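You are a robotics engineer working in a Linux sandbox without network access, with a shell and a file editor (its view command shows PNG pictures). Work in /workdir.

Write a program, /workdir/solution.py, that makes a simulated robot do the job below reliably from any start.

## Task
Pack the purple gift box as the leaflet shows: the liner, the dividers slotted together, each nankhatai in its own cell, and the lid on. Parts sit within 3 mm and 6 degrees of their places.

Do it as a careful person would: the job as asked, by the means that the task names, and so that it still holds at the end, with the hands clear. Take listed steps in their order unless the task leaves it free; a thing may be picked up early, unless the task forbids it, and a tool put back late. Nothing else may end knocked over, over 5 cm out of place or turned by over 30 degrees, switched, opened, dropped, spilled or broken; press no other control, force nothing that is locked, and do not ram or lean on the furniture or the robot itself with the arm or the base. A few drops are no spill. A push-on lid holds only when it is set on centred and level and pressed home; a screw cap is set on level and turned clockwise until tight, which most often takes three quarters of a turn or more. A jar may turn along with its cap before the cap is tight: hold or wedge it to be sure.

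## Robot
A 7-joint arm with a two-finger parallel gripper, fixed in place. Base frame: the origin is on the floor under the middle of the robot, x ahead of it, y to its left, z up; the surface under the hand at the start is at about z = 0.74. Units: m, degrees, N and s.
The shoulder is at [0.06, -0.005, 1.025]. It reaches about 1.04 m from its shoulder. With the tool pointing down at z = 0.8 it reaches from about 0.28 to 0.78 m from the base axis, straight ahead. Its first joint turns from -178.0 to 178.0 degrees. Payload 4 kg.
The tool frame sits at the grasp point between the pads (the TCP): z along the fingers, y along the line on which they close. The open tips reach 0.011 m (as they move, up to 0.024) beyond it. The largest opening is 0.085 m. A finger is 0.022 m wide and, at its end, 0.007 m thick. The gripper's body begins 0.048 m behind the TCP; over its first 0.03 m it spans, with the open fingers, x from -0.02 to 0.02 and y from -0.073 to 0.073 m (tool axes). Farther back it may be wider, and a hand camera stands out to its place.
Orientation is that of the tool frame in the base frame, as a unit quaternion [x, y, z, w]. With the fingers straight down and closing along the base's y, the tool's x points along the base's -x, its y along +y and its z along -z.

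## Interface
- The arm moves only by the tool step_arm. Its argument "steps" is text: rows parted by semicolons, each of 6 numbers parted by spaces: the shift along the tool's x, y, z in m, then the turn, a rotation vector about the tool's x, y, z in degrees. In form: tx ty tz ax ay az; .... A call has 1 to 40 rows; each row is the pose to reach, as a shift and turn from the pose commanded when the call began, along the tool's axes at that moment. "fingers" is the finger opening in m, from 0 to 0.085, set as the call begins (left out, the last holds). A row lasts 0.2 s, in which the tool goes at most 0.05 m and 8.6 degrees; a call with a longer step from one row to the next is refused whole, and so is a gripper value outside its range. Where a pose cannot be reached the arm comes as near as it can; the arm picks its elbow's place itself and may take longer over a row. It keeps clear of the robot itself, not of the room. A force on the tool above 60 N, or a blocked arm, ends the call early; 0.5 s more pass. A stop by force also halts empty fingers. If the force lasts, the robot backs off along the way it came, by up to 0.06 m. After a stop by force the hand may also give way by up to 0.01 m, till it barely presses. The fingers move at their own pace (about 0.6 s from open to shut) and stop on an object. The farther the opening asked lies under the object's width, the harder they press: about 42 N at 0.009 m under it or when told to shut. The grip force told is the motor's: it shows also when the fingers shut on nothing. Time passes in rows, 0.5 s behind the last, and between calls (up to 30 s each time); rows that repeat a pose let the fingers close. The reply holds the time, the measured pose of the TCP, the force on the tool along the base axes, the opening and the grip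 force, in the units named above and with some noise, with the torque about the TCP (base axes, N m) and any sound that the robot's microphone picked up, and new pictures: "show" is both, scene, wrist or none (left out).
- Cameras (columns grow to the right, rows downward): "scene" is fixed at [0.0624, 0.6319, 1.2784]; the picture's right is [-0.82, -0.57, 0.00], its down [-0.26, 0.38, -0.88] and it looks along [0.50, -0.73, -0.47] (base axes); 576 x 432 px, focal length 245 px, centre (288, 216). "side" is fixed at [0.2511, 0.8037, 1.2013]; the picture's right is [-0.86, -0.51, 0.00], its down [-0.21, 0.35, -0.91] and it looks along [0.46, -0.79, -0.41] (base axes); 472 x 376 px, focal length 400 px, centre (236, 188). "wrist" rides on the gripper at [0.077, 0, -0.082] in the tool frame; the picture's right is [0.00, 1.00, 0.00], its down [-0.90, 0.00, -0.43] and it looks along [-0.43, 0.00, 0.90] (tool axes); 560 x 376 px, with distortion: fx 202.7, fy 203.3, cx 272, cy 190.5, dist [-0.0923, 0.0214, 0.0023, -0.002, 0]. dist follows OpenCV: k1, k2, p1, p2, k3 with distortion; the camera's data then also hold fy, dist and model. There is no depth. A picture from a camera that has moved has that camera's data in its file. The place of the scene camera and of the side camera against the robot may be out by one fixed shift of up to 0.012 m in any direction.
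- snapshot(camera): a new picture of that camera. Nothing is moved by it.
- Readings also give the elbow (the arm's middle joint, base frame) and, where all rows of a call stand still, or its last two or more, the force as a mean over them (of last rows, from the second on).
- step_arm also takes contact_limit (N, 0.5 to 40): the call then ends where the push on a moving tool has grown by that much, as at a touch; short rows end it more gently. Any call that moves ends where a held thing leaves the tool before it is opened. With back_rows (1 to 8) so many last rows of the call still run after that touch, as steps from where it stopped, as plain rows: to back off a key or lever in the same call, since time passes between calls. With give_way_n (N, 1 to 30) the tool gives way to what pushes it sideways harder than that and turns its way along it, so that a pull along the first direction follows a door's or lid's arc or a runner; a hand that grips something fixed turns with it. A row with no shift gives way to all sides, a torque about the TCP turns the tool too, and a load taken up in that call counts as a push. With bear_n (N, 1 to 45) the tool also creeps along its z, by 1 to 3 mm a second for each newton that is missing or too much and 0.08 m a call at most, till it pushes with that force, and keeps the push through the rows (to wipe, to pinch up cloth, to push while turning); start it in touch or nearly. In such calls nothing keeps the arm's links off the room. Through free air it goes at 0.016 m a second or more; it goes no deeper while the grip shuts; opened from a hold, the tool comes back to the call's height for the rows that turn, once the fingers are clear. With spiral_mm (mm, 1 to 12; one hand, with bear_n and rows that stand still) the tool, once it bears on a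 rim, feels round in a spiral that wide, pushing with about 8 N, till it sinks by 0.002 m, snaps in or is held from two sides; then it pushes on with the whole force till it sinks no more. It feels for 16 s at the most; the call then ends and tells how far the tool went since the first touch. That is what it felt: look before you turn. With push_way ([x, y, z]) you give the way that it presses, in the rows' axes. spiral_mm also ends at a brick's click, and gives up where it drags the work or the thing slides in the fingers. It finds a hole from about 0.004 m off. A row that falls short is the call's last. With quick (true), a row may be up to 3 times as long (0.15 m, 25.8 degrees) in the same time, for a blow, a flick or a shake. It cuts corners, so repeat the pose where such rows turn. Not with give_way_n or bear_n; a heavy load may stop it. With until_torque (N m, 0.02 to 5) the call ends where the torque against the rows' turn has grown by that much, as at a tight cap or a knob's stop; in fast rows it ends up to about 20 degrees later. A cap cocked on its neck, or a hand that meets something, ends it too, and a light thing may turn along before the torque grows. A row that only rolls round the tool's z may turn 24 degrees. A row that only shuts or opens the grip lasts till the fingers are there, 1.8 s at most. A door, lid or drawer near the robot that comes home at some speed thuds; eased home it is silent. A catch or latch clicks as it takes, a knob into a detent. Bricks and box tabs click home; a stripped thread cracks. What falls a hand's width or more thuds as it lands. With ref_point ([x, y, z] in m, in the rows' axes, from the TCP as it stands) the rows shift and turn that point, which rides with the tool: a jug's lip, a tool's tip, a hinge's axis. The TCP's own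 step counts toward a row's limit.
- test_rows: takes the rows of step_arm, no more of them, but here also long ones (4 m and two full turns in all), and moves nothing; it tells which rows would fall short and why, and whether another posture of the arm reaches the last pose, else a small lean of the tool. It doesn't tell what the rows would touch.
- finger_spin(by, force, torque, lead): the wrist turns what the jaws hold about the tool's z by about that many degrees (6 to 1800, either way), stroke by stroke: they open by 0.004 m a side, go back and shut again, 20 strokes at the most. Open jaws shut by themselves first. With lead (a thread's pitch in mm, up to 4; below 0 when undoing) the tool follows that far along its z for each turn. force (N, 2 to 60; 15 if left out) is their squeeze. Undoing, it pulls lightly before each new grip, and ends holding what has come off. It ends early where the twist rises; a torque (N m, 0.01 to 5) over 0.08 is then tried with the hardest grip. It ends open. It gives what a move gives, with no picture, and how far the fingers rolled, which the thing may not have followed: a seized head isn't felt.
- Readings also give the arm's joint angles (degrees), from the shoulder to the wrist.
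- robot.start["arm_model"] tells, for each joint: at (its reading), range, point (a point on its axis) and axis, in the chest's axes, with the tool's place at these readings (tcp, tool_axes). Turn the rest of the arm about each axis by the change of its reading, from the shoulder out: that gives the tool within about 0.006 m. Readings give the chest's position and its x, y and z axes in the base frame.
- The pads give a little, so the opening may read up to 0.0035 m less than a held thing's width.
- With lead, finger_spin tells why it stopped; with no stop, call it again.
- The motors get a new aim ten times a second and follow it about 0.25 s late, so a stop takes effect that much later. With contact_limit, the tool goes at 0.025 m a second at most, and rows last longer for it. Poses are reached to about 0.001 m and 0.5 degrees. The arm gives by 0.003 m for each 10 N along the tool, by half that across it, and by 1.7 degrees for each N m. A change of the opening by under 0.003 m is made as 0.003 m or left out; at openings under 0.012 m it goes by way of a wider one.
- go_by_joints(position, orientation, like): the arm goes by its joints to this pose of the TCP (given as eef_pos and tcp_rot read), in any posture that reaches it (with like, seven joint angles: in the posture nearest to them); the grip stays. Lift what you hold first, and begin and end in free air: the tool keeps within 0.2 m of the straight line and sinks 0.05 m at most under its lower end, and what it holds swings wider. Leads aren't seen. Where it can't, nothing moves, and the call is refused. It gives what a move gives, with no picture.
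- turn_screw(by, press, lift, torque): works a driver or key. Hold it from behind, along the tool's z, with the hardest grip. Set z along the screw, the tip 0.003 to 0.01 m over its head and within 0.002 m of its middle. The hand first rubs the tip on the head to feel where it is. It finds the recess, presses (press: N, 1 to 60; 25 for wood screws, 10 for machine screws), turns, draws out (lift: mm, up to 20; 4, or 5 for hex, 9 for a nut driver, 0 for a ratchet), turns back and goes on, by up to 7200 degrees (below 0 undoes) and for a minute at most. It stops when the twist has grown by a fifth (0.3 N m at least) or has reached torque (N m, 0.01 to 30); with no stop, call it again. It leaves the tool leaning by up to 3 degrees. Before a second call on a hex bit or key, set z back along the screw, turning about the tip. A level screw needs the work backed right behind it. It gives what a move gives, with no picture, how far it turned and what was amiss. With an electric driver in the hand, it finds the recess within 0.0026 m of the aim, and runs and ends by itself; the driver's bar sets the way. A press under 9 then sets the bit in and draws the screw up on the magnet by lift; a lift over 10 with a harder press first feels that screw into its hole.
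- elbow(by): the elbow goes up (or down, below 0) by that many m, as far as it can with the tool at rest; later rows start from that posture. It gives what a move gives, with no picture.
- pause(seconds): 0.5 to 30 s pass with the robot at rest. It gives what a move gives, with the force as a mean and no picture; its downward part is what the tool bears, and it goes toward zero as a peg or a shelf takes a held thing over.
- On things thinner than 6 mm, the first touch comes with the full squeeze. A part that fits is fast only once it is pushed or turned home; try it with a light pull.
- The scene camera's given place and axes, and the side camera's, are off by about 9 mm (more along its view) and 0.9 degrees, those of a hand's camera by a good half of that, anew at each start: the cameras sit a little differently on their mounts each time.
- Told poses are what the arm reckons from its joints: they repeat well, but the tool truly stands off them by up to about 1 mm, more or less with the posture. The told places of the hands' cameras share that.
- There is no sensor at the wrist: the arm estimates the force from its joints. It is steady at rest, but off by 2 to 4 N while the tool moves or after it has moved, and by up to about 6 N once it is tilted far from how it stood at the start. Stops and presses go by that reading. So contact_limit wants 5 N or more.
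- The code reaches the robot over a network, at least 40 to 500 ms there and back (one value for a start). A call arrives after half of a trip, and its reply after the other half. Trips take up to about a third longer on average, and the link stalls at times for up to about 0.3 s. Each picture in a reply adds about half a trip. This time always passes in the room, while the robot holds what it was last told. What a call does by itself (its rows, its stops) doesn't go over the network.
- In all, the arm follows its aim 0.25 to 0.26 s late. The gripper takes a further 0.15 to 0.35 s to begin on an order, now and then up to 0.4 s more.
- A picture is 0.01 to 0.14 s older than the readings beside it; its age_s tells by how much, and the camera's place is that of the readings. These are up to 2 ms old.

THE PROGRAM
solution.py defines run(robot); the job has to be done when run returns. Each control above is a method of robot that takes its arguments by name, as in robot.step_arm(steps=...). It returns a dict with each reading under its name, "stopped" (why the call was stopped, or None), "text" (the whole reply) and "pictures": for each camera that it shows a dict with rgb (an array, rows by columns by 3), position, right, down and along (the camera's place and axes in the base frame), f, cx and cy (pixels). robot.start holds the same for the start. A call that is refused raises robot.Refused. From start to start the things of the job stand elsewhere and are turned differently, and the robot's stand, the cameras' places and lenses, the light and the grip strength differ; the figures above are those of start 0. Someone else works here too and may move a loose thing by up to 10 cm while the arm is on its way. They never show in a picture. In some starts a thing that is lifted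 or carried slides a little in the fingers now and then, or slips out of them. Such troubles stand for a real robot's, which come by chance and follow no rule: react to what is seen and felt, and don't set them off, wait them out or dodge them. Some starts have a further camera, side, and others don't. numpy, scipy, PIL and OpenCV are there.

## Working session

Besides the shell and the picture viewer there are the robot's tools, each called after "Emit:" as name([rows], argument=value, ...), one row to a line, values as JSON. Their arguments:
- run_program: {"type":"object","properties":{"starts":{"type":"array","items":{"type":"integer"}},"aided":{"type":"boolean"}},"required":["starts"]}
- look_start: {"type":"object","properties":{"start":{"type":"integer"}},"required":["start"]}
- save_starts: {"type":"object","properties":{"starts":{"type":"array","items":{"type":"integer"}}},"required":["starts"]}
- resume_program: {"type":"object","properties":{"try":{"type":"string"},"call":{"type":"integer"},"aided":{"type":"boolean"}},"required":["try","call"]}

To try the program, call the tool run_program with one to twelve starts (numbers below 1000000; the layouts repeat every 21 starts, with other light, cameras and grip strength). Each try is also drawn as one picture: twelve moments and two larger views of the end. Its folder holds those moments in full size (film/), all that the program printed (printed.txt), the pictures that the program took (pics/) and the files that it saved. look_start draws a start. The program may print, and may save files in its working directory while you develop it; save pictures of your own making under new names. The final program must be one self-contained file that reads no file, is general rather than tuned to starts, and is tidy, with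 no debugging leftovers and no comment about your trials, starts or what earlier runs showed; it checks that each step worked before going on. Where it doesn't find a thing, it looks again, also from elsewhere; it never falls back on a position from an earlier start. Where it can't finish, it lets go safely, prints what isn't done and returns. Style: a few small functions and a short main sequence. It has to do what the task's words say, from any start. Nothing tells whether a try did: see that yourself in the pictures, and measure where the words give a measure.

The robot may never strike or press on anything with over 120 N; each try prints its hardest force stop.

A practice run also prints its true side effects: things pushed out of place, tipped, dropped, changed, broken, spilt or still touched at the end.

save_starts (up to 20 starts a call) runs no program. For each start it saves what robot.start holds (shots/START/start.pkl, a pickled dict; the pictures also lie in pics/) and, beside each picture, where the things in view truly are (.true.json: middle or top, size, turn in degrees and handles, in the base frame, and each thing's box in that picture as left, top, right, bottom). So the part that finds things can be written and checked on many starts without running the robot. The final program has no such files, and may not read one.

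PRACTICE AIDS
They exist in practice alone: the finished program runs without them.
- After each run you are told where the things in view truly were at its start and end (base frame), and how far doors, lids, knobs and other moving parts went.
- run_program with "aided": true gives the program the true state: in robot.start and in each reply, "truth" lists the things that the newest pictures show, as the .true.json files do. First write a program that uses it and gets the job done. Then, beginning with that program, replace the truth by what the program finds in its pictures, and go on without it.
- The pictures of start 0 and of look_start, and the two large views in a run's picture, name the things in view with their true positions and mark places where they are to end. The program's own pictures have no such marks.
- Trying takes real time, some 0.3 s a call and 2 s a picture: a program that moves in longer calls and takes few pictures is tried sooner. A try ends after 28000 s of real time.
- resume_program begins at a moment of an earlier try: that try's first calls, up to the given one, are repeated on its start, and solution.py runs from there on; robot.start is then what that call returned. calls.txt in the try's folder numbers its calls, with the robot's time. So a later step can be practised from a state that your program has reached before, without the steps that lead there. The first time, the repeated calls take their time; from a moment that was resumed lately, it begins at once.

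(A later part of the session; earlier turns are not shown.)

```bash
cd /workdir && cat src/f_parts.py src/h_main.py
```

```text
# ---------------------------------------------------------------- liner, dividers and lid
def wall_grips(y, z, rise, least, cost=0):
    """Pinches on a wall that runs along x, with their costs. They lean so that the camera sees the wall's end."""
    for lean in range(least, 46, 3):
        s = np.sin(np.radians(lean))
        for way in (1, -1):
            yield cost + lean, pinch((0.005 * way * s, y, z + rise * s), 90 - 90 * way, lean, WALL)


def knob_grips():
    for lean in range(15, 64, 3):
        centre = (0, 0, LID[2] + 0.011 + 0.007 * np.sin(np.radians(lean)))
        for heading in range(0, 360, 10):
            yield lean, hand(centre, heading, lean) @ pose((0, 0, 0.007 - tip_of(0.03)))


def lies_true(view, T, edges):
    """Whether a part shows at T, level and at its height."""
    fitted, share = fit(view, T, edges, LOOSE)
    print('   true?', '%.2f' % share, (inv(T) @ fitted)[:3, 3] * 1e3, turn_of(inv(T) @ fitted))  #D
    off = inv(T) @ fitted
    return share > 0.5 and np.all(abs(off[:3, 3]) < (0.003, 0.003, 0.002)) and norm(turn_of(off)) < 1.5


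class Part:
    """A thing that is pinched, carried over its seat and lowered into it.
    Over the seat, it meets the box at the height `entry` and is let go at `release`.
    In the fingers it may slide by `slack` (mm, degrees)."""
    slack = np.array([5, 5, 20, 1e-3, 1e-3, 10])

    def do(self, bench):
        insert(bench, self, *take(bench, self))

    def find(self, bench):
        bench.locate(self.name)
        return bench.where[self.name]

    def put(self, bench, T):
        bench.where[self.name] = T

    def refuge(self, bench, held):
        return bench.arm.aim

    def aside(self, held):
        """Where to hold it so that the camera sees the box: ahead of the seat, and to the left."""
        return np.zeros(3)


class Liner(Part):
    name, base, size, thickness, opening = 'liner', 'box', LINER, WALL, 0.024
    entry, release, seat = BOX[2] - FLOOR, 0.005, pose((0, 0, FLOOR))
    edges, blocks = EDGES['liner'], BLOCKS['liner']
    grips = [grip for y in (-1, 1) for depth, cost in ((0.016, 0), (0.011, 30))
             for grip in wall_grips(y * (LINER[1] - WALL) / 2, LINER[2] - depth, 0.011, 9, cost)]

    def aside(self, held):
        return np.array((0.014, -0.013 * np.sign(held[1, 3]), 0))

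    def done(self, bench):
        view, T = bench.locate('liner'), bench.where['liner']
        T, _ = fit(view, level((*T[:2, 3], bench.table + FLOOR), yaw_of(T)), self.edges)
        floor = view.sample(np.float32(view.colours()['purple']), at(T, corners((0.15, 0.1)))[None])
        if floor.min() > 0.5 and lies_true(view, T, self.edges):
            bench.loose.remove('liner')
            bench.where.update(liner=T, box=raised(T, -FLOOR))
        return 'liner' not in bench.loose


class Lid(Part):
    name, base, size, thickness, opening = 'lid', 'liner', LID, 0.032, 0.055
    entry, release, seat = FLOOR + LINER[2] - BOX[2], -0.002, pose((0, 0, BOX[2] - FLOOR))
    edges, blocks, slack = EDGES['lid'], BLOCKS['lid'], LOOSE
    grips = list(knob_grips())

    def aside(self, held):
        return np.array((-0.055, 0.04, 0))

    def done(self, bench):
        return lies_true(bench.locate('lid'), bench.where['liner'] @ self.seat, self.edges)


class Divider(Part):
    base, thickness, opening, entry, release = 'liner', LONG[1], 0.016, LINER[2], 0.0005
    slack = np.array([1e-3, 3, 20, 1e-3, 1e-3, 3])

    def __init__(self, size, place):
        self.name, self.size = 'long divider' if size == LONG else 'short divider', size
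        self.seat = level((0, place, 0), 0) if size == LONG else level((place, 0, 0), 90)
        self.edges, self.blocks = divider_edges(size), solid_blocks(size)
        self.grips = list(wall_grips(0, size[2] - 0.013, 0.009, 18))
        self.taken = False

    def find(self, bench):
        if not self.taken:
            bench.racked = look_at_rack(bench)
            mine = [i for i, (_, size) in enumerate(bench.racked) if size == self.size]
            if mine:
                return bench.racked.pop(min(mine, key=lambda i: norm((bench.racked[i][0] - bench.where['box'])[:3, 3])))[0]
        return stand_up(bench, self.size)

    def put(self, bench, T):
        self.taken = True

    def refuge(self, bench, held):
        return over_clearing(bench, inv(held))

    def done(self, bench):
        view = bench.locate('liner')
        T = bench.where['liner'] @ self.seat
        fitted, share = fit(view, T, self.edges)
        print('   placed', '%.2f' % share, (inv(T) @ fitted)[:2, 3] * 1e3, '%.2f' % yaw_of(inv(T) @ fitted), at(inv(T), view.camera[:3, 3]) * 1e3)  #D
        if share > SEEN and norm((inv(T) @ fitted)[:2, 3]) < 0.0025 and abs(yaw_of(inv(T) @ fitted)) < 1.5:
            bench.seated.append((self.seat, self.size))
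            return True
        return False


def look_at_rack(bench):
    """Finds the rack anew. Gives the dividers in it."""
    before = bench.where['rack'][:3, 3]
    for views in bench.searches(before, 0.12):
        if (rack := bench.spot('rack', views)) is not None:
            bench.where['rack'] = rack
            near = views[0].tool[2, 3] < TABLE + 0.15 and norm(rack[:3, 3] - before) < 0.04
            return dividers_in(views[0] if near else bench.look_at(rack[:3, 3]), rack)
    raise Trouble('the rack is not to be seen')


def dividers_in(view, rack):
    """The poses and sizes of the dividers that stand in the rack."""
    _, b, light = chroma(view.rgb)
    x, y = np.meshgrid(np.arange(-0.13, 0.13, 0.002), np.arange(-0.08, 0.08, 0.001))

    def ridges(frame):
        points = at(frame, np.dstack([x, y, 0 * x + LONG[2]]))
        blue = view.sample(b + light, points)
        ridge = np.tanh(np.clip(blue - np.maximum(np.roll(blue, 3, 0), np.roll(blue, -3, 0)), 0, 1) / 0.25)
        return np.where(view.sees(points), ridge, np.float32(0.5))

    frame = max((rack @ level((0, 0, RACK[2]), yaw) for yaw in np.arange(-6, 6.1, 0.5)),
                key=lambda frame: np.sum(ridges(frame).mean(1) ** 4))
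    ridge, found = ridges(frame), []
    for size, least in ((LONG, 0.8), (SHORT, 0.7)):
        count = round(size[0] / 0.002)
        kernel = np.r_[[-1] * 6, [1] * count, [-1] * 6].astype(np.float32)[None] / count
        while (score := cv2.filter2D(ridge, -1, kernel, borderType=cv2.BORDER_CONSTANT)).max() > least:
            i = np.unravel_index(score.argmax(), score.shape)
            found.append((frame @ pose((x[i], y[i], 0)), size))
            ridge[abs(y - y[i]) < 0.012] = 0
            print('   divider', size[0], '%.2f' % score[i], found[-1][0][:3, 3], yaw_of(frame))  #D
    return found


def choose_grip(bench, part, source):
    """The part's pose in the tool frame and its seat, for the easiest grip that serves at both ends."""
    arm, options, relief = bench.arm, [], Relief(bench, source[:3, 3], part.name)
    seats = [part.seat, part.seat @ level((0, 0, 0), 180)]
    seat = min(seats, key=lambda seat: abs(yaw_of(inv(source) @ bench.where[part.base] @ seat)))
    for cost, grip in part.grips:
        for seat in seats if isinstance(part, Divider) else [seat]:
            ends = source @ grip, bench.where[part.base] @ seat @ grip
            poses = [*ends, raised(ends[0], 0.035), raised(ends[1], part.entry + 0.018)]
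            if arm.reaches(*poses, reach=REACH + 0.01):
                stretch = [arm.stretch(T) for T in poses]
                options.append((cost + 3000 * max(0.0, max(stretch) - REACH + 0.01) + 30 * np.mean(stretch)
                                + 0.04 * sum(abs(arm.split(T)[3]) for T in ends), ends, inv(grip), seat))
    for cost, ends, held, seat in sorted(options, key=lambda option: option[0]):
        points = [at(T, hand_points(part.opening)) for T in ends]
        if bench.off_leaflet(np.concatenate(points)).min() > 0.008 and relief.rise(points[0], 1) < 0:
            print('   grip', '%.1f' % cost, [(round(arm.stretch(T), 3), arm.split(T)[3:].round(0)) for T in ends])  #D
            return held, seat
    raise Trouble(f'the hand cannot get at the {part.name}')


def take(bench, part):
    """Picks a part up. Gives its pose in the tool frame, and its seat."""
    arm = bench.arm
    guess = part.find(bench)
    held, seat = choose_grip(bench, part, guess)
    view = bench.look(raised(guess, 0.035) @ inv(held), fingers=part.opening)
    slack = LOOSE if tilt_of(guess) > 1 and part.name in bench.loose else FLAT
    source, share = best_fit(fit(view, guess, part.edges, slack, windows=windows) for windows in (NARROW, WIDE))
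    print('   take', part.name, '%.2f' % share, (inv(guess) @ source)[:3, 3] * 1e3, source[:3, 3], yaw_of(source))  #D
    if share < SEEN:
        raise Trouble('it is no longer where it was')
    arm.move(raised(source, 0.016) @ inv(held))
    if not arm.lower(source @ inv(held), 8):
        raise Trouble('the fingers met something')
    view = arm.look(fingers=0.0, rest=5)
    print('   gap', arm.gap, arm.reply['finger_force'])  #D
    if not 0.5 * part.thickness < arm.gap < part.thickness + 0.003:
        raise Trouble('the fingers missed it')
    part.put(bench, source)
    held = measure(view, inv(view.tool) @ source, part.edges, FLAT)
    arm.load, bench.refuge = at(held, corners(part.size)), part.refuge(bench, held)
    arm.rise(0.03, pace=0.01)
    return held, seat


def measure(view, held, edges, slack):
    """The pose of a held part in the tool frame, as this view shows it."""
    T = view.tool @ held
    fitted, share = fit(view, T, edges, slack)
    if share < SURE:
        fitted, share = best_fit([(fitted, share)] + [fit(view, raised(T, -slide), edges, slack, windows=WIDE)
                                                      for slide in (0, 0.005, 0.01) if slack[2] > 1000 * slide])
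    print('   held', '%.2f' % share, (inv(T) @ fitted)[:3, 3] * 1e3, turn_of(inv(T) @ fitted))  #D
    if share < SEEN:
        raise Trouble('it does not sit in the fingers as it should')
    return inv(view.tool) @ fitted


def insert(bench, part, held, seat):
    """Brings the part in the hand over its seat, lowers it and lets it go."""
    arm = bench.arm
    for _ in range(5):
        expected = bench.where[part.base] @ seat
        hover = raised(expected, part.entry + 0.018) @ inv(held)
        aside = at(level(np.zeros(3), yaw_of(hover)), part.aside(held))
        view = bench.look(arm.in_reach(pose(aside) @ hover, REACH + 0.01))
        held = measure(view, held, part.edges, part.slack)
        arm.load = at(held, corners(part.size))
        if not bench.track(part.base, view, [(view.tool @ held, part.blocks, 0.001)]):
            raise Trouble('the box is not to be seen')
        goal = bench.where[part.base] @ seat
        if norm(goal[:3, 3] - expected[:3, 3]) > 0.01:
            continue
        arm.move(raised(goal, part.entry + 0.012) @ inv(held))
        arm.settle(raised(goal, part.entry + 0.008) @ inv(held), arm.load, 0.0004)
        held = measure(arm.look(), held, part.edges, part.slack)
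        if abs(at(arm.tool @ held, corners(part.size)) - at(arm.tool, arm.load))[:, :2].max() > 0.001:
            continue
        down = raised(arm.aim, (goal - arm.tool @ held)[2, 3] + part.release)
        arm.lower(down, 8, pace=0.003, rest=2)
        print('  down', arm.reply['wrist_force'], ((at(arm.tool @ held, corners(part.size)) - at(goal, corners(part.size))) @ goal[:3, :3] * 1e3).round(2)[[0, 3]].tolist())  #D
        if arm.tool[2, 3] > down[2, 3] + 0.002 - min(part.release, 0):
            break
        part.put(bench, goal)
        arm.release(part.thickness + 0.012)
        return arm.rise(0.03, pace=0.015)
    raise Trouble('it does not go in')


# ---------------------------------------------------------------- the job
TRIES = 5


def leaflet_steps():
    dividers = [Divider(LONG, y * PITCH) for y in (-0.5, 0.5)] + [Divider(SHORT, x * PITCH) for x in (0, -1, 1)]
    fillings = [Filling(flavour, row, column) for flavour in FLAVOURS for row, letters in enumerate(LEAFLET_PATTERN)
                for column, letter in enumerate(letters) if letter == flavour[0]]
    return [Liner(), *dividers, *fillings, Lid()]


def persist(bench, step):
    """Does a step, and does it again until it is seen to be done."""
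    print('==', step.name)  #D
    for _ in range(TRIES):
        try:
            step.do(bench)
        except Trouble as trouble:
            print(f'TROUBLE {step.name}: {trouble}')
            bench.arm.look()  #D
            bench.put_down()
            bench.let_go()
        if step.done(bench):
            return
        print('NOT DONE')  #D
    raise Trouble(f'the {step.name} did not work')


def run(robot):
    bench, steps = Bench(Arm(robot)), leaflet_steps()
    try:
        bench.survey()
        while steps:
            persist(bench, steps[0])
            steps.pop(0)
    except (Trouble, robot.Refused) as trouble:
        print(f'Stopped, as {trouble}. Not done:', '; '.join(step.name for step in steps))
    bench.put_down()
    bench.let_go()
    print('END')  #D
```

```bash
cd /workdir && cat src/f_strays.py; cat dev/e7.py; cat dev/tail.py; cat dev/build.sh
```

```text
# ---------------------------------------------------------------- finding a divider that has fallen
def whiteness(bench, view):
    """How much whiter than the table the picture is, with the tops of the known dividers wiped out."""
    a, b, light, _ = view.tones(0.5)
    image = np.maximum(light - 3 * np.hypot(a - 0.02, b + 0.07) + 0.5, 0)
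    known = np.zeros(image.shape, np.uint8)
    for T, size in bench.dividers():
        top = at(T, np.outer(np.linspace(-0.52, 0.52, 20), (size[0], 0, 0)) + size[2] * UP)
        cv2.polylines(known, [np.int32(view.project(top[view.framed(top, -40)]).round())], False, 1, 5)
    return np.where(known, cv2.morphologyEx(image, cv2.MORPH_OPEN, np.ones((9, 9))), image)


def strip_scores(views, images, poses, length, width):
    """How well a white strip, lying in the x-y plane of each of these poses, stands out in the views."""
    x = np.r_[-0.002 - length / 2, np.linspace(0.002 - length / 2, length / 2 - 0.002, 14), length / 2 + 0.002]
    y = np.array([-1, -1, 0, 1, 1]) * (width / 2 + np.array([0.0015, -0.001, 0, -0.001, 0.0015]))
    grid = np.array([(u, v, 0, 1) for u in x for v in y]).T
    points = (poses @ grid).transpose(0, 2, 1)[..., :3]
    total, count = 0, 2
    for view, image in zip(views, images):
        w = view.sample(image, points).reshape(-1, len(x), len(y))
        sides = w[:, 1:-1, 1:4].min(2) - w[:, 1:-1, [0, 4]].max(2)
        ends = w[:, [1, -2], 2] - w[:, [0, -1], 2]
        contrast = np.tanh(np.c_[sides, ends, ends] / 0.45)
        total, count = total + np.nansum(contrast, 1), count + np.isfinite(contrast).sum(1)
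    return total / np.maximum(count, 45)


def find_strip(bench, views, centre, size):
    """The score, pose and width of the white strip that shows best: a divider's face, or its top if it stands."""
    rng = np.random.default_rng(0)
    images = [np.where(view.hand_mask(), np.nan, whiteness(bench, view)).astype(np.float32) for view in views]
    points = np.r_[centre[:2], bench.table] + rng.uniform((-0.17, -0.17, 0), (0.17, 0.17, 0.045), (600, 800, 3))
    narrow = [view.sample(cv2.morphologyEx(np.nan_to_num(image), cv2.MORPH_TOPHAT, np.ones((35, 35))) + 0 * image, points)
              for view, image in zip(views, images)]
    points = points[(np.sum(np.greater(narrow, 0.25), 0) >= 2) & ~np.any(np.less(narrow, 0.1), 0)]
    points = points[bench.off_leaflet(points) > 0.003]
    if len(points) < 10:
        return 0, None, None
    a, b = rng.choice(points, (2, 30000))
    a, b = (p[(norm(a - b) > 0.06) & (norm(a - b) < size[0])] for p in (a, b))
    way, results = (b - a) / norm(b - a)[:, None], []
    starts = level((a + b) / 2, np.degrees(np.arctan2(way[:, 1], way[:, 0]))) @ pose(turn=np.outer(way[:, 2], (0, -57.3, 0)))
    for width, roll in ((size[1], 0), (size[2], 15)):
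        poses = starts
        for spread in np.geomspace(1.5, 0.08, 30):
            scores = (strip_scores(views, images, poses, size[0], width) - (poses[:, 2, 2] < 0.4)
                      - 0.15 * np.minimum(abs(poses[:, 2, 1]), 0.25))
            best = poses[np.argsort(-scores)[:40]]
            change = rng.normal(size=(15, 40, 6)) * spread * (12, 1.5, 3, roll, 1.5, 1) * (rng.random((15, 40, 6)) < 0.5)
            poses = np.concatenate([best, *(best @ nudge(change))])
        results.append((scores.max(), best[0], width))
    print('   strips', [('%.2f' % s, T[:3, 3], '%.0f %.0f' % (yaw_of(T), tilt_of(T))) for s, T, w in results])  #D
    return max(results, key=lambda result: result[0])


def notch_depth(views, strip, size, y):
    """How dark a divider's notches show along this line of the strip."""
    notches = np.array((-1, 0, 1) if size == LONG else (-0.5, 0.5)) * PITCH
    points = at(strip, [[(x + dx, y, 0) for dx in np.arange(-0.006, 0.0061, 0.0005)] for x in notches])
    rows = np.concatenate([view.sample(np.log(view.raw[..., 2] + 6), points)[view.sees(points).all(1)] for view in views])
    depth = np.median(np.minimum(rows[:, :4].mean(1), rows[:, -4:].mean(1)) - rows[:, 6:-6].min(1))
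    print('   notch', y, '%.2f' % depth)  #D
    return depth


class Stray:
    """A divider that is out of its place. Its pose is that of the strip that shows: its upper edge if it stands,
    else its face, with y toward its top."""

    def __init__(self, views, pose, width, size):
        self.pose, self.width, self.size, self.lies = pose, width, size, width > size[1]
        if self.lies:
            left = notch_depth(views, pose, size, 0.006) > notch_depth(views, pose, size, -0.006)
            self.pose = pose @ level((0, 0, 0), 0 if left == (size == LONG) else 180)
        self.upright = not self.lies and (notch_depth(views, pose, size, 0) > 0.2) == (size == LONG)
        self.p, self.heading = pose[:3, 3], yaw_of(pose)


def find_stray(bench, size):
    centres = [T[:3, 3] for T in (bench.arm.left_at, bench.clearing, bench.where['rack'], bench.where['box'])]
    for _ in range(7):
        if not centres:
            break
        centre = np.r_[centres.pop(0)[:2], TABLE]
        views = [bench.look_at(at(level(centre, bench.arm.bearing(centre) + way), (0.07, 0, 0)), 0.11)
                 for way in (0, 90, 180, 270)]
        score, strip, width = find_strip(bench, views, centre, size)
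        if score > 0.35 and norm(strip[:2, 3] - centre[:2]) > 0.07:
            centres.insert(0, strip[:3, 3])
        elif score > 0.5:
            return Stray(views, strip, width, size)
    raise Trouble('it is not to be seen')


# ---------------------------------------------------------------- standing a fallen divider up
EDGES_HOLD = 0.0155  # the opening that holds a lying divider gently by its long edges


def corner_pinch(p, heading, lean):
    """The leaning tool with the lowest corners of its finger tips on either side of p."""
    return pinch(p, heading, lean, 0.01) @ pose((0.011, 0, 0))


def has_room(bench, relief, T, opening):
    points = at(T, hand_points(opening))
    return relief.rise(points, 1) < 0 and bench.off_leaflet(points).min() > 0.008 and bench.arm.reaches(T, raised(T, 0.04))


def stray_grip(bench, relief, stray, misses):
    """A pinch between a stray's notches for which there is room, at its middle unless that has been missed.
    Gives the tool's pose on the stray, the opening, and whether it is at the middle."""
    places = [0] + [side * x for x in np.arange(PITCH / 4, stray.size[0] / 2 - 0.007, PITCH / 2) for side in (1, -1)]
    plays = ((0.008, 0), (0.005, 0), (0.005, 0.003), (0.005, -0.003), (0.0025, 0))
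    depths = (0,) if stray.lies else (0.009, 0.006)
    for x, (play, y), depth, lean, way in product(places[misses:], plays, depths, (42, 35, 28), (1, -1)):
        grip, opening = corner_pinch((x - 0.004 * way, y, -depth), 90 - 90 * way, lean), stray.width + 2 * play
        if all(has_room(bench, relief, stray.pose @ grip, gap) for gap in (opening, stray.width)):
            print('   stray grip', x, play, y, depth, lean, way)  #D
            return grip, opening, x == 0
    return None


def over_clearing(bench, grip):
    """The tool pose that puts a divider, gripped like this, on the clearing."""
    poses = [bench.clearing @ level((0, 0, 0), turn) @ grip for turn in (0, 180)]
    return bench.in_front(min(poses, key=lambda T: 1e4 * norm((bench.in_front(T) - T)[:3, 3]) + abs(bench.arm.split(T)[3])))


def topple_in_hand(bench, grip):
    """Turns the hand on its side and opens it a little, so that a divider held by its edges falls flat on a pad."""
    arm, bearing = bench.arm, bench.arm.bearing(bench.clearing[:3, 3])
    T = pose(turn=(108, 0, 0)) @ grip
    T = level(arm.polar(0.68, bearing, 0.95), bearing - np.degrees(np.arctan2(T[1, 2], T[0, 2]))) @ T
    high = bench.in_front(raised(bench.refuge, 0.18))
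    bench.go(high)
    arm.move(bench.in_front(T), rest=3)
    arm.grip(0.024)
    arm.grip(0.0)
    print('   toppled', arm.gap)  #D
    arm.move(high)


def fetch(bench, stray, grip, opening, at_middle):
    """Takes a stray to the clearing; one that lay and is held by its middle is stood up. Tells whether it caught it."""
    arm, size = bench.arm, stray.size
    view = bench.look(raised(stray.pose @ grip, 0.03), fingers=opening)
    spine = Edge(np.outer(np.linspace(-0.45, 0.45, 50), (size[0], 0, 0)), (1, 0, 0), (0, 1, 0), WHITE, stray.width)
    T = raised(fit(view, stray.pose, [spine], np.array([1e-3, 3, 1e-3, 1e-3, 1e-3, 1]))[0] @ grip, -0.004 * stray.lies)
    arm.move(raised(T, 0.016))
    arm.lower(T, 10)
    arm.grip(EDGES_HOLD * stray.lies)
    print('   edge gap', arm.gap, arm.reply['finger_force'], arm.reply['wrist_force'], (inv(stray.pose) @ T @ inv(grip))[:3, 3] * 1e3)  #D
    if caught := abs(arm.gap - stray.width) < 0.0012:
        arm.load = at(inv(grip), corners(size) - (size[2] + size[1] - stray.width) * UP)
        bench.refuge = over_clearing(bench, raised(grip, size[2] + size[1] - stray.width))
        arm.rise(0.03, pace=0.01)
        if stray.lies and at_middle:
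            topple_in_hand(bench, grip)
        bench.put_down()
    bench.let_go()
    return caught


def drag(bench, relief, p, heading, shift, push, depth=0.0025):
    """Feels for a surface near p with the shut fingers, and draws them along, aiming `push` below it.
    Tells whether there was room for that."""
    arm = bench.arm
    for lean, turn in product((0, 12, 24, 36), (0, 180)):
        T = corner_pinch(p, heading + turn, lean)
        if has_room(bench, relief, raised(T, 0.002), 0.0) and arm.reaches(pose(shift) @ T):
            bench.go(raised(T, 0.02), fingers=0.0)
            arm.attempt(raised(T, -depth), contact_limit=10)
            print('   drag', p * 1e3, shift * 1e3, lean, arm.reply['wrist_force'], (arm.tool - T)[2, 3] * 1e3)  #D
            T[2, 3] = arm.tool[2, 3] - push
            arm.attempt(T, pose(shift) @ T, contact_limit=15)
            arm.rise(0.03, pace=0.015)
            return True
    return False


def make_way(bench, relief, stray):
    """Draws the box or the rack a little away from a stray beside it, or else the stray away from what is next to it.
    Gives the rack's shift."""
    across = level(stray.p, stray.heading)[:3, 1]
    for name, size, floor in (('box', BOX, FLOOR), ('rack', RACK, RACK[2])):
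        T = bench.where[name]
        gap = np.max(abs(at(inv(T), stray.p))[:2] - np.array(size[:2]) / 2)
        shift = (0.026 - gap) * across * np.sign(across @ (T[:3, 3] - stray.p))
        spots = sorted(product(np.arange(-0.04, 0.041, 0.004), repeat=2), key=norm)
        if 0 < gap < 0.02 and any(drag(bench, relief, at(T, (*spot, floor)), yaw_of(T), shift, 0.0015) for spot in spots):
            return shift * (name == 'rack')
    way = min((across, -across), key=lambda w: sum(relief.rise(stray.p[None] + d * w, 5) for d in (0.008, 0.016, 0.024)))
    if any(drag(bench, relief, stray.p + d * way, stray.heading, 0.012 * way, 0.0005, 0.003 + 0.009 * abs(stray.pose[2, 1]))
           for d in (0.006, 0.008)):
        return np.zeros(3)
    raise Trouble('the fingers cannot get at it')


def stand_up(bench, size):
    """Finds a divider that has fallen and sees to it that it stands free on the table. Gives its pose."""
    misses = 0
    for _ in range(10):
        stray = find_stray(bench, size)
        relief, foot = Relief(bench, stray.p), level((*stray.p[:2], bench.table), stray.heading)
        free = not stray.lies and abs(stray.p[2] - bench.table - size[2]) < 0.003 and relief.rise(foot[None, :3, 3], 30) < 0.003 and abs(stray.pose[2, 0]) < 0.02
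        bench.arm.left_at = stray.pose
        if free and stray.upright:
            return foot
        if not free and (grip := stray_grip(bench, relief, stray, misses)):
            misses = 0 if fetch(bench, stray, *grip) else misses + 1
        else:
            shift = make_way(bench, relief, stray)
            bench.locate('liner')
            seen = look_at_rack(bench)
            bench.racked = [min(seen, key=lambda new: norm((new[0] - T)[:3, 3] - shift), default=(T, size))
                            for T, size in bench.racked]
    raise Trouble('it will not stand')
_insert = insert
_dropped = set()
def insert(bench, part, held, seat):
    arm = bench.arm
    if isinstance(part, Divider) and id(part) not in _dropped:
        _dropped.add(id(part))
        rng = np.random.default_rng(int(abs(arm.tool[0, 3] * 1e6)))
        k, pace = rng.integers(0, 5), rng.uniform(0.015, 0.045)
        hover = raised(bench.where[part.base] @ seat, part.entry + 0.018) @ inv(held)
        poses = [arm.aim]
        for T in bench.way(hover): poses += arm.between(poses[-1], T, pace)
        poses = poses[1:]; k = min(k, len(poses) - 2)
        if k: arm.step(poses[:k])
        load, arm.load = arm.load, arm.load[:0]
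        arm.step(poses[k:k + 2], fingers=0.012)
        arm.left_at = arm.aim
        print('DROP', k, '%.3f' % pace)
        raise Trouble('dropped on purpose')
    return _insert(bench, part, held, seat)
_steps = leaflet_steps
def leaflet_steps(): return _steps()[:6]
TRIES = 3


# ---- development only
import copy as _copy, pickle as _pickle, os as _os, time as _time
_FITS = []
class _Rec:
    def __init__(s, robot): s._r = robot; s.start = robot.start; s.Refused = robot.Refused; s.log = [('start', {}, s._slim(robot.start))]
    def _slim(s, o):
        d = {k: v for k, v in o.items() if k not in ('pictures',)}
        d['pictures'] = {c: {k: v for k, v in p.items() if k != 'rgb'} for c, p in o.get('pictures', {}).items()}
        if _B: d['state'] = dict(eye=dict(vars(_B[0].arm.eye)), cakes=[dict(vars(c)) for c in _B[0].cakes], load=_B[0].arm.load, left_at=_B[0].arm.left_at, bench=_copy.deepcopy({k: v for k, v in vars(_B[0]).items() if k not in ('arm', 'cakes')}))
        return d
    def __getattr__(s, name):
        f = getattr(s._r, name)
        def g(**k):
            o = f(**k); s.log.append((name, k, s._slim(o)))
            for p in o.get('pictures', {}).values(): p['call'] = len(s.log) - 1
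            return o
        return g
_B = []
_init = Bench.__init__
def _new(self, *a): _init(self, *a); _B.append(self)
Bench.__init__ = _new
_fit = fit
def fit(view, T, edges, slack=FLAT, screens=(), *a, **k):
    out = _fit(view, T, edges, slack, screens, *a, **k)
    _FITS.append((view.picture.get('call'), T, out[0], out[1], [vars(e) for e in edges], slack, screens)); return out
_run = run
_LINES = []
def print(*a):
    _LINES.append('[%d] ' % (len(_R.log) - 1) + ' '.join(str(x) for x in a).replace('np.float64', '').replace('np.float32', '').replace('array', ''))
def run(robot):
    global _R
    np.set_printoptions(precision=3, suppress=True, linewidth=200)
    _R = _Rec(robot)
    try: _run(_R)
    except Exception:
        import traceback; _LINES.append('CRASH ' + ' | '.join(l.strip() for l in traceback.format_exc().splitlines()[-9:] if '^' not in l and '~' not in l))
    finally:
        _pickle.dump(_R.log, open('log.pkl', 'wb')); _pickle.dump(_FITS, open('fits.pkl', 'wb')); open('notes.txt', 'w').write('\n'.join(_LINES) + '\n')
#!/bin/bash
# build.sh [experiment file]: development build of solution.py
cd /workdir; cat src/*.py $1 dev/tail.py > solution.py; python3 -m py_compile solution.py
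```

```bash
cd /workdir && cat src/g_cakes.py src/c_edges.py
```

```text
# ---------------------------------------------------------------- finding the nankhatai
FLAVOURS = ('pistachio', 'rose', 'cocoa')
FLOWER = dict(pistachio=(-1, 0, 0), rose=(0, -1, 0), cocoa=(0, 0, 1))  # how the flower on top stands out
GRAIN = 0.00025  # the pixel size of a straightened picture of it


class Cake:
    def __init__(self, flavour, p):
        self.flavour, self.p = flavour, p


def ring(step, inner, outer):
    """An averaging kernel."""
    ticks = np.arange(-round(outer / step), round(outer / step) + 1) * step
    r = np.hypot(*np.meshgrid(ticks, ticks))
    kernel = ((r >= inner) & (r < outer)).astype(np.float32)
    return kernel / kernel.sum()


def spot_cakes(plan):
    """Round patches of the three colours, as cakes on the table or on the tray."""
    def mean(mask, inner, outer):
        return cv2.filter2D(plan.masks[mask], -1, ring(plan.step, inner, outer))

    scores = np.array([mean(f, 0, 0.018) - mean(f, 0.025, 0.031) for f in FLAVOURS])
    best, table, cakes = scores.max(0), mean('table', 0.03, 0.042), []
    while best.max() > 0.45:
        i = np.unravel_index(best.argmax(), best.shape)
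        cakes.append(Cake(FLAVOURS[scores[:, i[0], i[1]].argmax()], np.r_[plan.points[i][:2], TABLE + FLOOR * (table[i] < 0.35)]))
        cakes[-1].score = best[i], table[i]  #D
        best[norm(plan.points - plan.points[i]) < 0.035] = 0
    return cakes


def fine_detail(image):
    return cv2.GaussianBlur(image, (0, 0), 2) - cv2.GaussianBlur(image, (0, 0), 10)


@cache
def flower_models():
    """A dot with five round it, at all its turns."""
    grid = np.dstack(np.meshgrid(*[np.arange(-60, 61) * GRAIN] * 2))
    models = []
    for turn in range(0, 72, 9):
        dots = [(0, 0)] + [at(level((0, 0, 0), turn + 72 * i), (0.0042, 0, 0))[:2] for i in range(5)]
        model = np.min([norm(grid - dot) for dot in dots], 0) < 0.00145
        models.append(fine_detail(cv2.GaussianBlur(model.astype(np.float32), (0, 0), 1.2))[30:-30, 30:-30])
    return models


def flower(view, flavour, top, reach=0.008):
    """Where the flower on a cake shows, level with top and within reach of it; None if it does not."""
    ticks = np.arange(-round(reach / GRAIN) - 30, round(reach / GRAIN) + 31) * GRAIN
    points = top + np.dstack([*np.meshgrid(ticks, ticks), np.zeros((len(ticks),) * 2)])
    image = fine_detail(view.sample(np.log(np.maximum(view.rgb, 0) + 6) @ np.float32(FLOWER[flavour]), points))
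    score = np.max([cv2.matchTemplate(image, model, cv2.TM_CCOEFF_NORMED) for model in flower_models()], 0)
    i = np.unravel_index(score.argmax(), score.shape)
    found = points[i[0] + 30, i[1] + 30]
    flower.score = score[i]  #D
    return found if score[i] > 0.6 and view.framed(found[None])[0] else None


def list_cakes(bench, views, centre, half):
    """Brings the list of loose cakes up to date with what these views show."""
    plan = bench.plan(views, centre, half, TABLE + 0.022, 0.003)
    seen = cv2.erode(plan.seen, np.ones((17, 17)), borderValue=0)

    def in_sight(cake):
        j, i = np.round((cake.p[:2] - plan.points[0, 0, :2]) / plan.step).astype(int)
        return 0 <= min(i, j) and max(i, j) < len(seen) and seen[i, j]

    def loose(cake):
        return np.any(abs(at(inv(bench.where['box']), cake.p))[:2] > np.array(BOX[:2]) / 2)

    bench.cakes = [c for c in bench.cakes if not in_sight(c)] + [c for c in spot_cakes(plan) if in_sight(c) and loose(c)]


def triangulate(sightings, guess):
    """The point nearest to the rays (view, point), held loosely to the guessed height."""
    A, b = [0.1 * UP[None]], [0.1 * guess[2:]]
    for view, point in sightings:
        way = point - view.camera[:3, 3]
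        across = np.eye(3) - np.outer(way, way) / (way @ way)
        A, b = A + [across], b + [across @ point]
    return np.linalg.lstsq(np.concatenate(A), np.concatenate(b), rcond=None)[0]


# ---------------------------------------------------------------- packing the nankhatai
CAKE_OPEN, CAKE_HOLD, CAKE_LOOSE = 0.056, 0.0402, 0.047
CAKE_HOVER = 0.036


def cake_grip(p, heading, lean):
    return hand(p + 0.016 * UP, heading, lean) @ pose((0.0057 * np.sin(np.radians(lean)), 0, 0.004 - tip_of(CAKE[0])))


def clutter(view, cake):
    """A function that tells how high the cloth or the tray's rim may stand under given points."""
    a, b, _ = chroma(cv2.GaussianBlur(view.rgb, (0, 0), 1))
    colours = view.colours()
    other = ~(colours['table'] | colours['pistachio'] | colours['rose'] | colours['purple'])
    heights = (other * np.where(b - a < -0.15, 0.05, 0.017)).astype(np.float32)

    def under(points):
        low = points * (1, 1, 0) + (TABLE + 0.015) * UP
        known = view.sees(low) & (norm(low[:, :2] - cake.p[:2]) > 0.027)
        return TABLE + view.sample(heights, low[None])[0] * known
    return under


def set_downs(bench, relief, p, lean, spare):
    """Tool poses that let a cake go over p, as low as the fingers allow, with their costs."""
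    arm, points = bench.arm, hand_points(CAKE_LOOSE)
    for heading in yaw_of(bench.where['liner']) + np.arange(0, 360, 15):
        T = cake_grip(p, heading, lean)
        if (arm.reaches(T, raised(T, CAKE_HOVER), reach=REACH + 0.008 - spare)
                and bench.off_leaflet(at(T, points)).min() > 0.006 + spare):
            drop = max(0.0, relief.rise(at(T, points), 2) + 0.001)
            yield 1000 * drop + 0.03 * abs(arm.split(T)[3]), heading, drop


def pick_ups(bench, relief, cake, lean, under):
    """Headings for taking a cake, with costs that grow as the room round the hand shrinks."""
    arm, points = bench.arm, hand_points(CAKE_OPEN)
    for turn in range(-120, 121, 8):
        T = cake_grip(cake.p, arm.bearing(cake.p) + turn, lean)
        if arm.reaches(T, raised(T, 0.04)):
            world = at(T, points)
            low, room = world[world[:, 2] < TABLE + 0.055], bench.off_leaflet(world).min()
            tight = [relief.rise(low, margin) > -0.002 for margin in (2, 5, 9)]
            if room > 0.004 and not tight[0]:
                near = np.concatenate([low, cake.p + (low - cake.p) * (1.2, 1.2, 1)])
                soft = np.mean(np.maximum(under(near) - near[:, 2], 0))
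                yield 10 * sum(tight) + 1500 * max(0.0, 0.02 - room) + 3000 * soft + 0.03 * abs(turn), arm.bearing(cake.p) + turn


def plan_cake(bench, cake, place, view):
    """The lean, and the headings for taking the cake and for setting it down; None if there is no way."""
    here, there, under = Relief(bench, cake.p, cake), Relief(bench, place, cake), clutter(view, cake)
    best = (np.inf,)
    for lean in range(0, 73, 4):
        if 0.4 * lean < best[0]:
            up = min(pick_ups(bench, here, cake, lean, under), default=None)
            down = up and min(set_downs(bench, there, place, lean, 0.007), default=None)
            if down:
                best = min(best, (0.4 * lean + up[0] + down[0], lean, up[1], down[1]))
    print('   plan', np.array(best))  #D
    return best[1:] or None


def find_cake(bench, flavour, near):
    """Looks closely at the loose cake of this flavour that is nearest to a point. Gives it with the view."""
    overviews, view, looked_at = bench.overviews(), None, np.full(3, np.inf)
    for _ in range(10):
        cake = min((c for c in bench.cakes if c.flavour == flavour), key=lambda c: norm(c.p - near), default=None)
        if cake is None:
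            if not (views := next(overviews, None)):
                break
            list_cakes(bench, views, (0.6, 0.15), 0.7)
        elif norm(cake.p - looked_at) > 0.04:
            looked_at, view = cake.p, bench.look_at(cake.p, 0.11)
            list_cakes(bench, [view], cake.p, 0.2)
            if not any(c.flavour == flavour and norm(c.p - cake.p) < 0.015 for c in bench.cakes): print('   NOTE gone from', cake.p)  #D
        elif (top := flower(view, flavour, cake.p + CAKE[2] * UP)) is not None:
            print('   cake', looked_at, cake.p, getattr(cake, 'score', 0), flower.score, top)  #D
            cake.p = top - CAKE[2] * UP
            return cake, view
        else:
            print('   NOTE no flower', cake.p, flower.score)  #D
            bench.cakes.remove(cake)
    raise Trouble(f'no {flavour} nankhatai is to be seen')


def take_cake(bench, cake, first, heading, lean):
    """Picks a cake up. Gives where its top is in the tool frame."""
    arm, top = bench.arm, cake.p + CAKE[2] * UP
    second = bench.look(raised(cake_grip(cake.p, heading, lean), 0.04), fingers=CAKE_OPEN)
    again = flower(second, cake.flavour, top)
    print('   again', flower.score, again is not None and (again - top) * 1e3)  #D
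    if again is None:
        raise Trouble('it is no longer where it was')
    top = triangulate([(first, top), (second, again)], top) if norm(again - top) < 0.003 else again
    grasp = cake_grip(top - CAKE[2] * UP, heading, lean)
    arm.move(raised(grasp, 0.02))
    if not arm.lower(grasp, 6):
        raise Trouble('the fingers met something')
    arm.grip(CAKE_HOLD)
    print('   gap', arm.gap, arm.reply['finger_force'], top * 1e3)  #D
    held = at(inv(arm.tool), top) * (1, 0, 1)
    arm.load, bench.refuge = at(inv(arm.tool), top + corners(CAKE) - CAKE[2] * UP), arm.aim
    arm.rise(0.03, pace=0.015)
    return held


def set_cake(bench, cake, place, held, lean):
    """Lets the cake in the hand go over a place."""
    arm = bench.arm
    options = [(cost + 0.1 * abs(wrap(heading - yaw_of(arm.aim))), heading, drop)
               for cost, heading, drop in set_downs(bench, Relief(bench, place, cake), place, lean, 0)]
    if not options:
        raise Trouble('its place is out of reach')
    _, heading, drop = min(options)
    T = cake_grip(place, heading, lean)
    T[:2, 3] += (place - at(T, held))[:2]
    bench.go(raised(T, drop + 0.016))
    arm.settle(raised(T, drop + 0.012), held[None], 0.0006)
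    down = raised(arm.aim, -0.012)
    arm.lower(down, 6)
    print('   set', (at(arm.tool, held) - place) * 1e3, drop * 1e3)  #D
    if arm.tool[2, 3] > down[2, 3] + 0.003:
        raise Trouble('it met something on the way down')
    arm.release(CAKE_LOOSE)
    bench.cakes.remove(cake)
    arm.rise(0.03, pace=0.02)


def make_room(bench, cake):
    """Moves the loose cake nearest to this one out of the way."""
    other = min((c for c in bench.cakes if c is not cake), key=lambda c: norm(c.p - cake.p), default=None)
    if other is None or norm(other.p - cake.p) > 0.2:
        raise Trouble('the hand cannot get at it')
    p = bench.clearing[:3, 3]
    place = bench.bare_spot(bench.plan([bench.look_at(p, 0.26)], p, 0.25, TABLE), (0.1, 0.1), p)[:3, 3]
    other, view = find_cake(bench, other.flavour, other.p)
    if not (plan := plan_cake(bench, other, place, view)):
        raise Trouble('the hand cannot get at it')
    lean, heading, _ = plan
    set_cake(bench, other, place, take_cake(bench, other, view, heading, lean), lean)
    bench.cakes.append(Cake(other.flavour, place))


class Filling:
    """A cell and the flavour that belongs in it."""

    def __init__(self, flavour, row, column):
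        self.name = f'{flavour} nankhatai in row {row + 1}, column {column + 1}'
        self.flavour, self.cell = flavour, np.array(((column - 1.5) * PITCH, (1 - row) * PITCH, 0))

    def place(self, bench):
        return at(bench.where['liner'], self.cell)

    def do(self, bench):
        cake, view = find_cake(bench, self.flavour, bench.arm.shoulder)
        while not (plan := plan_cake(bench, cake, self.place(bench), view)):
            make_room(bench, cake)
            cake, view = find_cake(bench, cake.flavour, cake.p)
        lean, heading, final = plan
        held = take_cake(bench, cake, view, heading, lean)
        for back in (0, 0.13):
            hover = raised(cake_grip(self.place(bench), final, lean), CAKE_HOVER) @ pose((0, 0, -back))
            view = bench.look(bench.arm.in_reach(hover))
            top = flower(view, self.flavour, at(view.tool, held))
            print('   in hand', flower.score, top is not None and (at(inv(view.tool), top) - held) * 1e3, bench.arm.gap, bench.arm.reply['finger_force'])  #D
            if top is None:
                raise Trouble('it does not sit in the fingers as it should')
            if bench.track('liner', view, [(level(top - CAKE[2] * UP, 0), solid_blocks(CAKE), 0.002)]):
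                return set_cake(bench, cake, self.place(bench), held, lean)
        raise Trouble('the box is not to be seen')

    def done(self, bench):
        view = bench.locate('liner')
        top = flower(view, self.flavour, self.place(bench) + CAKE[2] * UP)
        print('   landed', flower.score, top is not None and (at(inv(bench.where['liner']), top) - self.cell) * 1e3)  #D
        if top is not None:
            bench.filled.append(self.cell)
        return top is not None


LEAFLET_PATTERN = ('pcrp', 'rccr', 'prcp')  # the rows of cells from far to near, each from left to right


# ---------------------------------------------------------------- fitting parts to their edges
GREEN, GREENISH, GOLD, WHITE = (0, 1, 0), (-0.6, 1, -0.4), (1, 0, -0.5), (0, 0, 1)
PURPLE, LIGHT, PAPER = (0.7, 0, 0.7), (0.3, 0.4, 0.3), (1, -0.6, 0)


class Edge:
    """Points on a part's edge. The channel rises toward `across`; with a width, it is a bright strip.
    The edge counts only where the camera is at least `slant` off it toward `side`."""

    def __init__(self, points, along, across, channel, width=0.0, side=(0, 0, 0), slant=0.01):
        self.points = np.array(points, float).reshape(-1, 3)
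        self.along, self.across, self.side = (np.array(v, float) for v in (along, across, side))
        self.channel, self.width, self.slant = np.array(channel, np.float32), width, slant * norm(self.side)


def outline(size, z, channel, inset=0.0, rise=1, side=0, width=0.0):
    """The four sides of a rectangle; rise and side are +1 for outward and -1 for inward."""
    edges = []
    for out in np.array([(1, 0, 0), (-1, 0, 0), (0, 1, 0), (0, -1, 0)]):
        along = np.cross(UP, out)
        reach, half = abs(out[:2]) @ size[:2] / 2 - inset, abs(along[:2]) @ size[:2] / 2 - inset - 0.007
        points = out * reach + UP * z + np.outer(np.linspace(-half, half, int(half / 0.002)), along)
        edges.append(Edge(points, along, out * rise, channel, width, out * side))
    return edges


def find_edge(view, T, edge, window, screens):
    """Looks across an edge for it: the part's points that are in sight, where they show, the normals
    in the picture, which of them were found, and whether they run along x."""
    world, R = at(T, edge.points), T[:3, :3]
    keep = (view.camera[:3, 3] - world) @ R @ edge.side >= edge.slant
    keep[keep] = view.sees(world[keep], screens)
    if not keep.any():
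        return None
    world = world[keep]
    uv = view.project(world)
    tangent = view.project(world + 1e-4 * R @ edge.along) - uv
    tangent /= norm(tangent)[:, None]
    normal = tangent[:, ::-1] * (1, -1)
    scale = np.sum((view.project(world + 1e-4 * R @ edge.across) - uv) * normal, 1) / 1e-4
    normal *= np.sign(scale)[:, None]
    half = np.maximum(abs(scale) * edge.width / 2, 0.9) * (edge.width > 0)
    steps = np.arange(-window, window + 0.01, 0.25)
    image = view.rgb @ edge.channel

    def slope(shift):
        s = np.arange(-window - 2, window + 2.01, 0.25) + shift[:, None]
        grid = (uv[:, None, None] + s[..., None, None] * normal[:, None, None]
                + np.arange(-1, 2)[:, None] * tangent[:, None, None])
        profile = map_coordinates(image, [grid[..., 1], grid[..., 0]], order=1, mode='nearest').mean(2)
        return 4 * gaussian_filter1d(profile, 2, axis=1, order=1)[:, 8:-8]

    flanks = [slope(-half), -slope(half)] if edge.width else [slope(half)]
    score = np.min(flanks, 0) + 0.3 * np.mean(flanks, 0)
    peak = (score * (1 - 0.3 * (steps / window) ** 2)).argmax(1)
    rows, offset, found = np.arange(len(uv)), 0, True
    for flank in flanks:
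        near = np.where(abs(np.arange(len(steps)) - peak[:, None]) <= 3, flank, -np.inf).argmax(1)
        i = np.clip(near, 1, len(steps) - 2)
        a, b, c = flank[rows, i - 1], flank[rows, i], flank[rows, i + 1]
        found = found & (b > 2.5) & (b >= a) & (b >= c)
        offset = offset + (steps[i] + np.clip(0.125 * (a - c) / np.minimum(a - 2 * b + c, -1e-6), -0.2, 0.2))
    uv += normal * (offset / len(flanks))[:, None]
    return edge.points[keep], uv, normal, found, np.full(len(uv), edge.along[0] != 0)


class Sighting:
    """All the edge points of a part that one view shows."""

    def __init__(self, view, T, edges, window, screens=()):
        hits = [h for h in (find_edge(view, T, e, window, screens) for e in edges) if h]
        hits.append((np.zeros((0, 3)), np.zeros((0, 2)), np.zeros((0, 2)), np.zeros(0, bool), np.zeros(0, bool)))
        points, uv, normal, found, way = (np.concatenate(column) for column in zip(*hits))
        self.view, self.expected = view, np.bincount(way, minlength=2)
        self.points, self.uv, self.normal, self.way = points[found], uv[found], normal[found], way[found]

    def errors(self, in_camera):
        return np.sum((self.view.pixels(at(in_camera, self.points)) - self.uv) * self.normal, 1)

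    def share(self, T):
        """The share of the expected points that lie where this pose puts them, in the worse of the two directions."""
        agree = abs(self.errors(inv(self.view.camera) @ T)) < 0.8
        return min(np.bincount(self.way[agree], minlength=2) / np.maximum(self.expected, 10))


def nudge(x):
    """A pose from millimetres and degrees."""
    x = np.asarray(x)
    return pose(x[..., :3] / 1000, x[..., 3:6])


def solve(errors, x, slack, window):
    """Robust least squares of pixel errors, with x held near zero within its slack."""
    scale = max(0.25, window / 6)

    def cost(x):
        e = errors(x)
        return np.r_[np.sign(e) * np.sqrt(np.log1p((e / scale) ** 2)) * scale, x / slack]
    return least_squares(cost, x, x_scale=np.minimum(slack, 1), max_nfev=15).x


FLAT = np.array([30, 30, 1e-3, 1e-3, 1e-3, 10])  # how far a part may be off (mm, degrees) when it lies on something
LOOSE = np.array([30, 30, 20, 10, 10, 10])
NARROW, WIDE = (7, 4, 2, 1.5), (14, 7, 4, 2, 1.5)  # how far from where they are expected edges are sought (px)
SURE, SEEN = 0.75, 0.36  # shares of a part's edge points: beyond doubt, and enough


def fit(view, T, edges, slack=FLAT, screens=(), windows=NARROW):
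    """The pose near T that best explains a part's edges, and the share of edge points that agree."""
    x, in_camera = np.zeros(6), inv(view.camera) @ T
    for window in windows:
        sighting = Sighting(view, T @ nudge(x), edges, window, screens)
        x = solve(lambda x: sighting.errors(in_camera @ nudge(x)), x, slack, window)
    return T @ nudge(x), sighting.share(T @ nudge(x))


def best_fit(fits):
    return max(fits, key=lambda result: result[1])


def divider_edges(size):
    """The ends of a standing divider's top, and that edge of it which is away from the camera."""
    half, top = size[0] / 2, size[2]
    x = np.arange(0.008 - half, half - 0.007, 0.002)
    line = np.outer(x[abs(wrap(x - (size == SHORT) * PITCH / 2, PITCH)) > 0.005], (1, 0, 0)) + top * UP
    return ([Edge([(s * half, 0, top)] * 10, (0, 1, 0), (-s, 0, 0), WHITE) for s in (-1, 1)]
            + [Edge(line + (0, s * 0.0011, 0), (1, 0, 0), (0, -s, 0), WHITE, side=(0, -s, 0), slant=0) for s in (-1, 1)])


def leaflet_edges():
    half = LEAFLET[0] / 2
    sides = [Edge((end * half, 0, 0) + np.outer(np.linspace(0.01, 0.15, 30), SLOPE), SLOPE, (-end, 0, 0), PAPER)
             for end in (-1, 1)]
    return sides + [Edge(np.outer(np.linspace(-half, half, 80), (1, 0, 0)), (1, 0, 0), SLOPE, PAPER)]


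EDGES = dict(box=outline(BOX, BOX[2], GREENISH, side=-1) + outline(BOX, 0, GREEN, side=1)
             + outline(BOX, BOX[2], PURPLE, inset=WALL, side=-1) + outline(BOX, BOX[2], PURPLE, rise=-1, side=1),
             liner=outline(LINER, LINER[2], GOLD, inset=WALL / 2, width=WALL),
             lid=outline((0.2, 0.1483), LID[2], LIGHT, width=0.0012))


def calibrate(eye, views, parts):
    """Refines the camera's mount from views of parts (pose, edges) on the table.
    Gives the parts' poses and the share of edge points that agree."""
    x = np.zeros(7 + 3 * len(parts))
    slack = np.r_[30, 30, 30, 3, 3, 3, 3, [30, 30, 10] * len(parts)]
    tools = [view.tool for view in views]

    def poses(x):
        return [T @ nudge([dx, dy, x[6], 0, 0, yaw]) for (T, _), (dx, dy, yaw) in zip(parts, x[7:].reshape(-1, 3))]

    def errors(x):
        mount, placed = eye.told @ nudge(x), poses(x)
        return np.concatenate([s.errors(inv(tool @ mount) @ T)
                               for tool, row in zip(tools, sightings) for s, T in zip(row, placed)])

    for window in (12, 8, 5, 3, 2, 1.5):
        sightings = [[Sighting(view, T, edges, window) for T, (_, edges) in zip(poses(x), parts)] for view in views]
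        x = solve(errors, x, slack, window)
        eye.mount = eye.told @ nudge(x)
    return poses(x), min(row[0].share(poses(x)[0]) for row in sightings)
```

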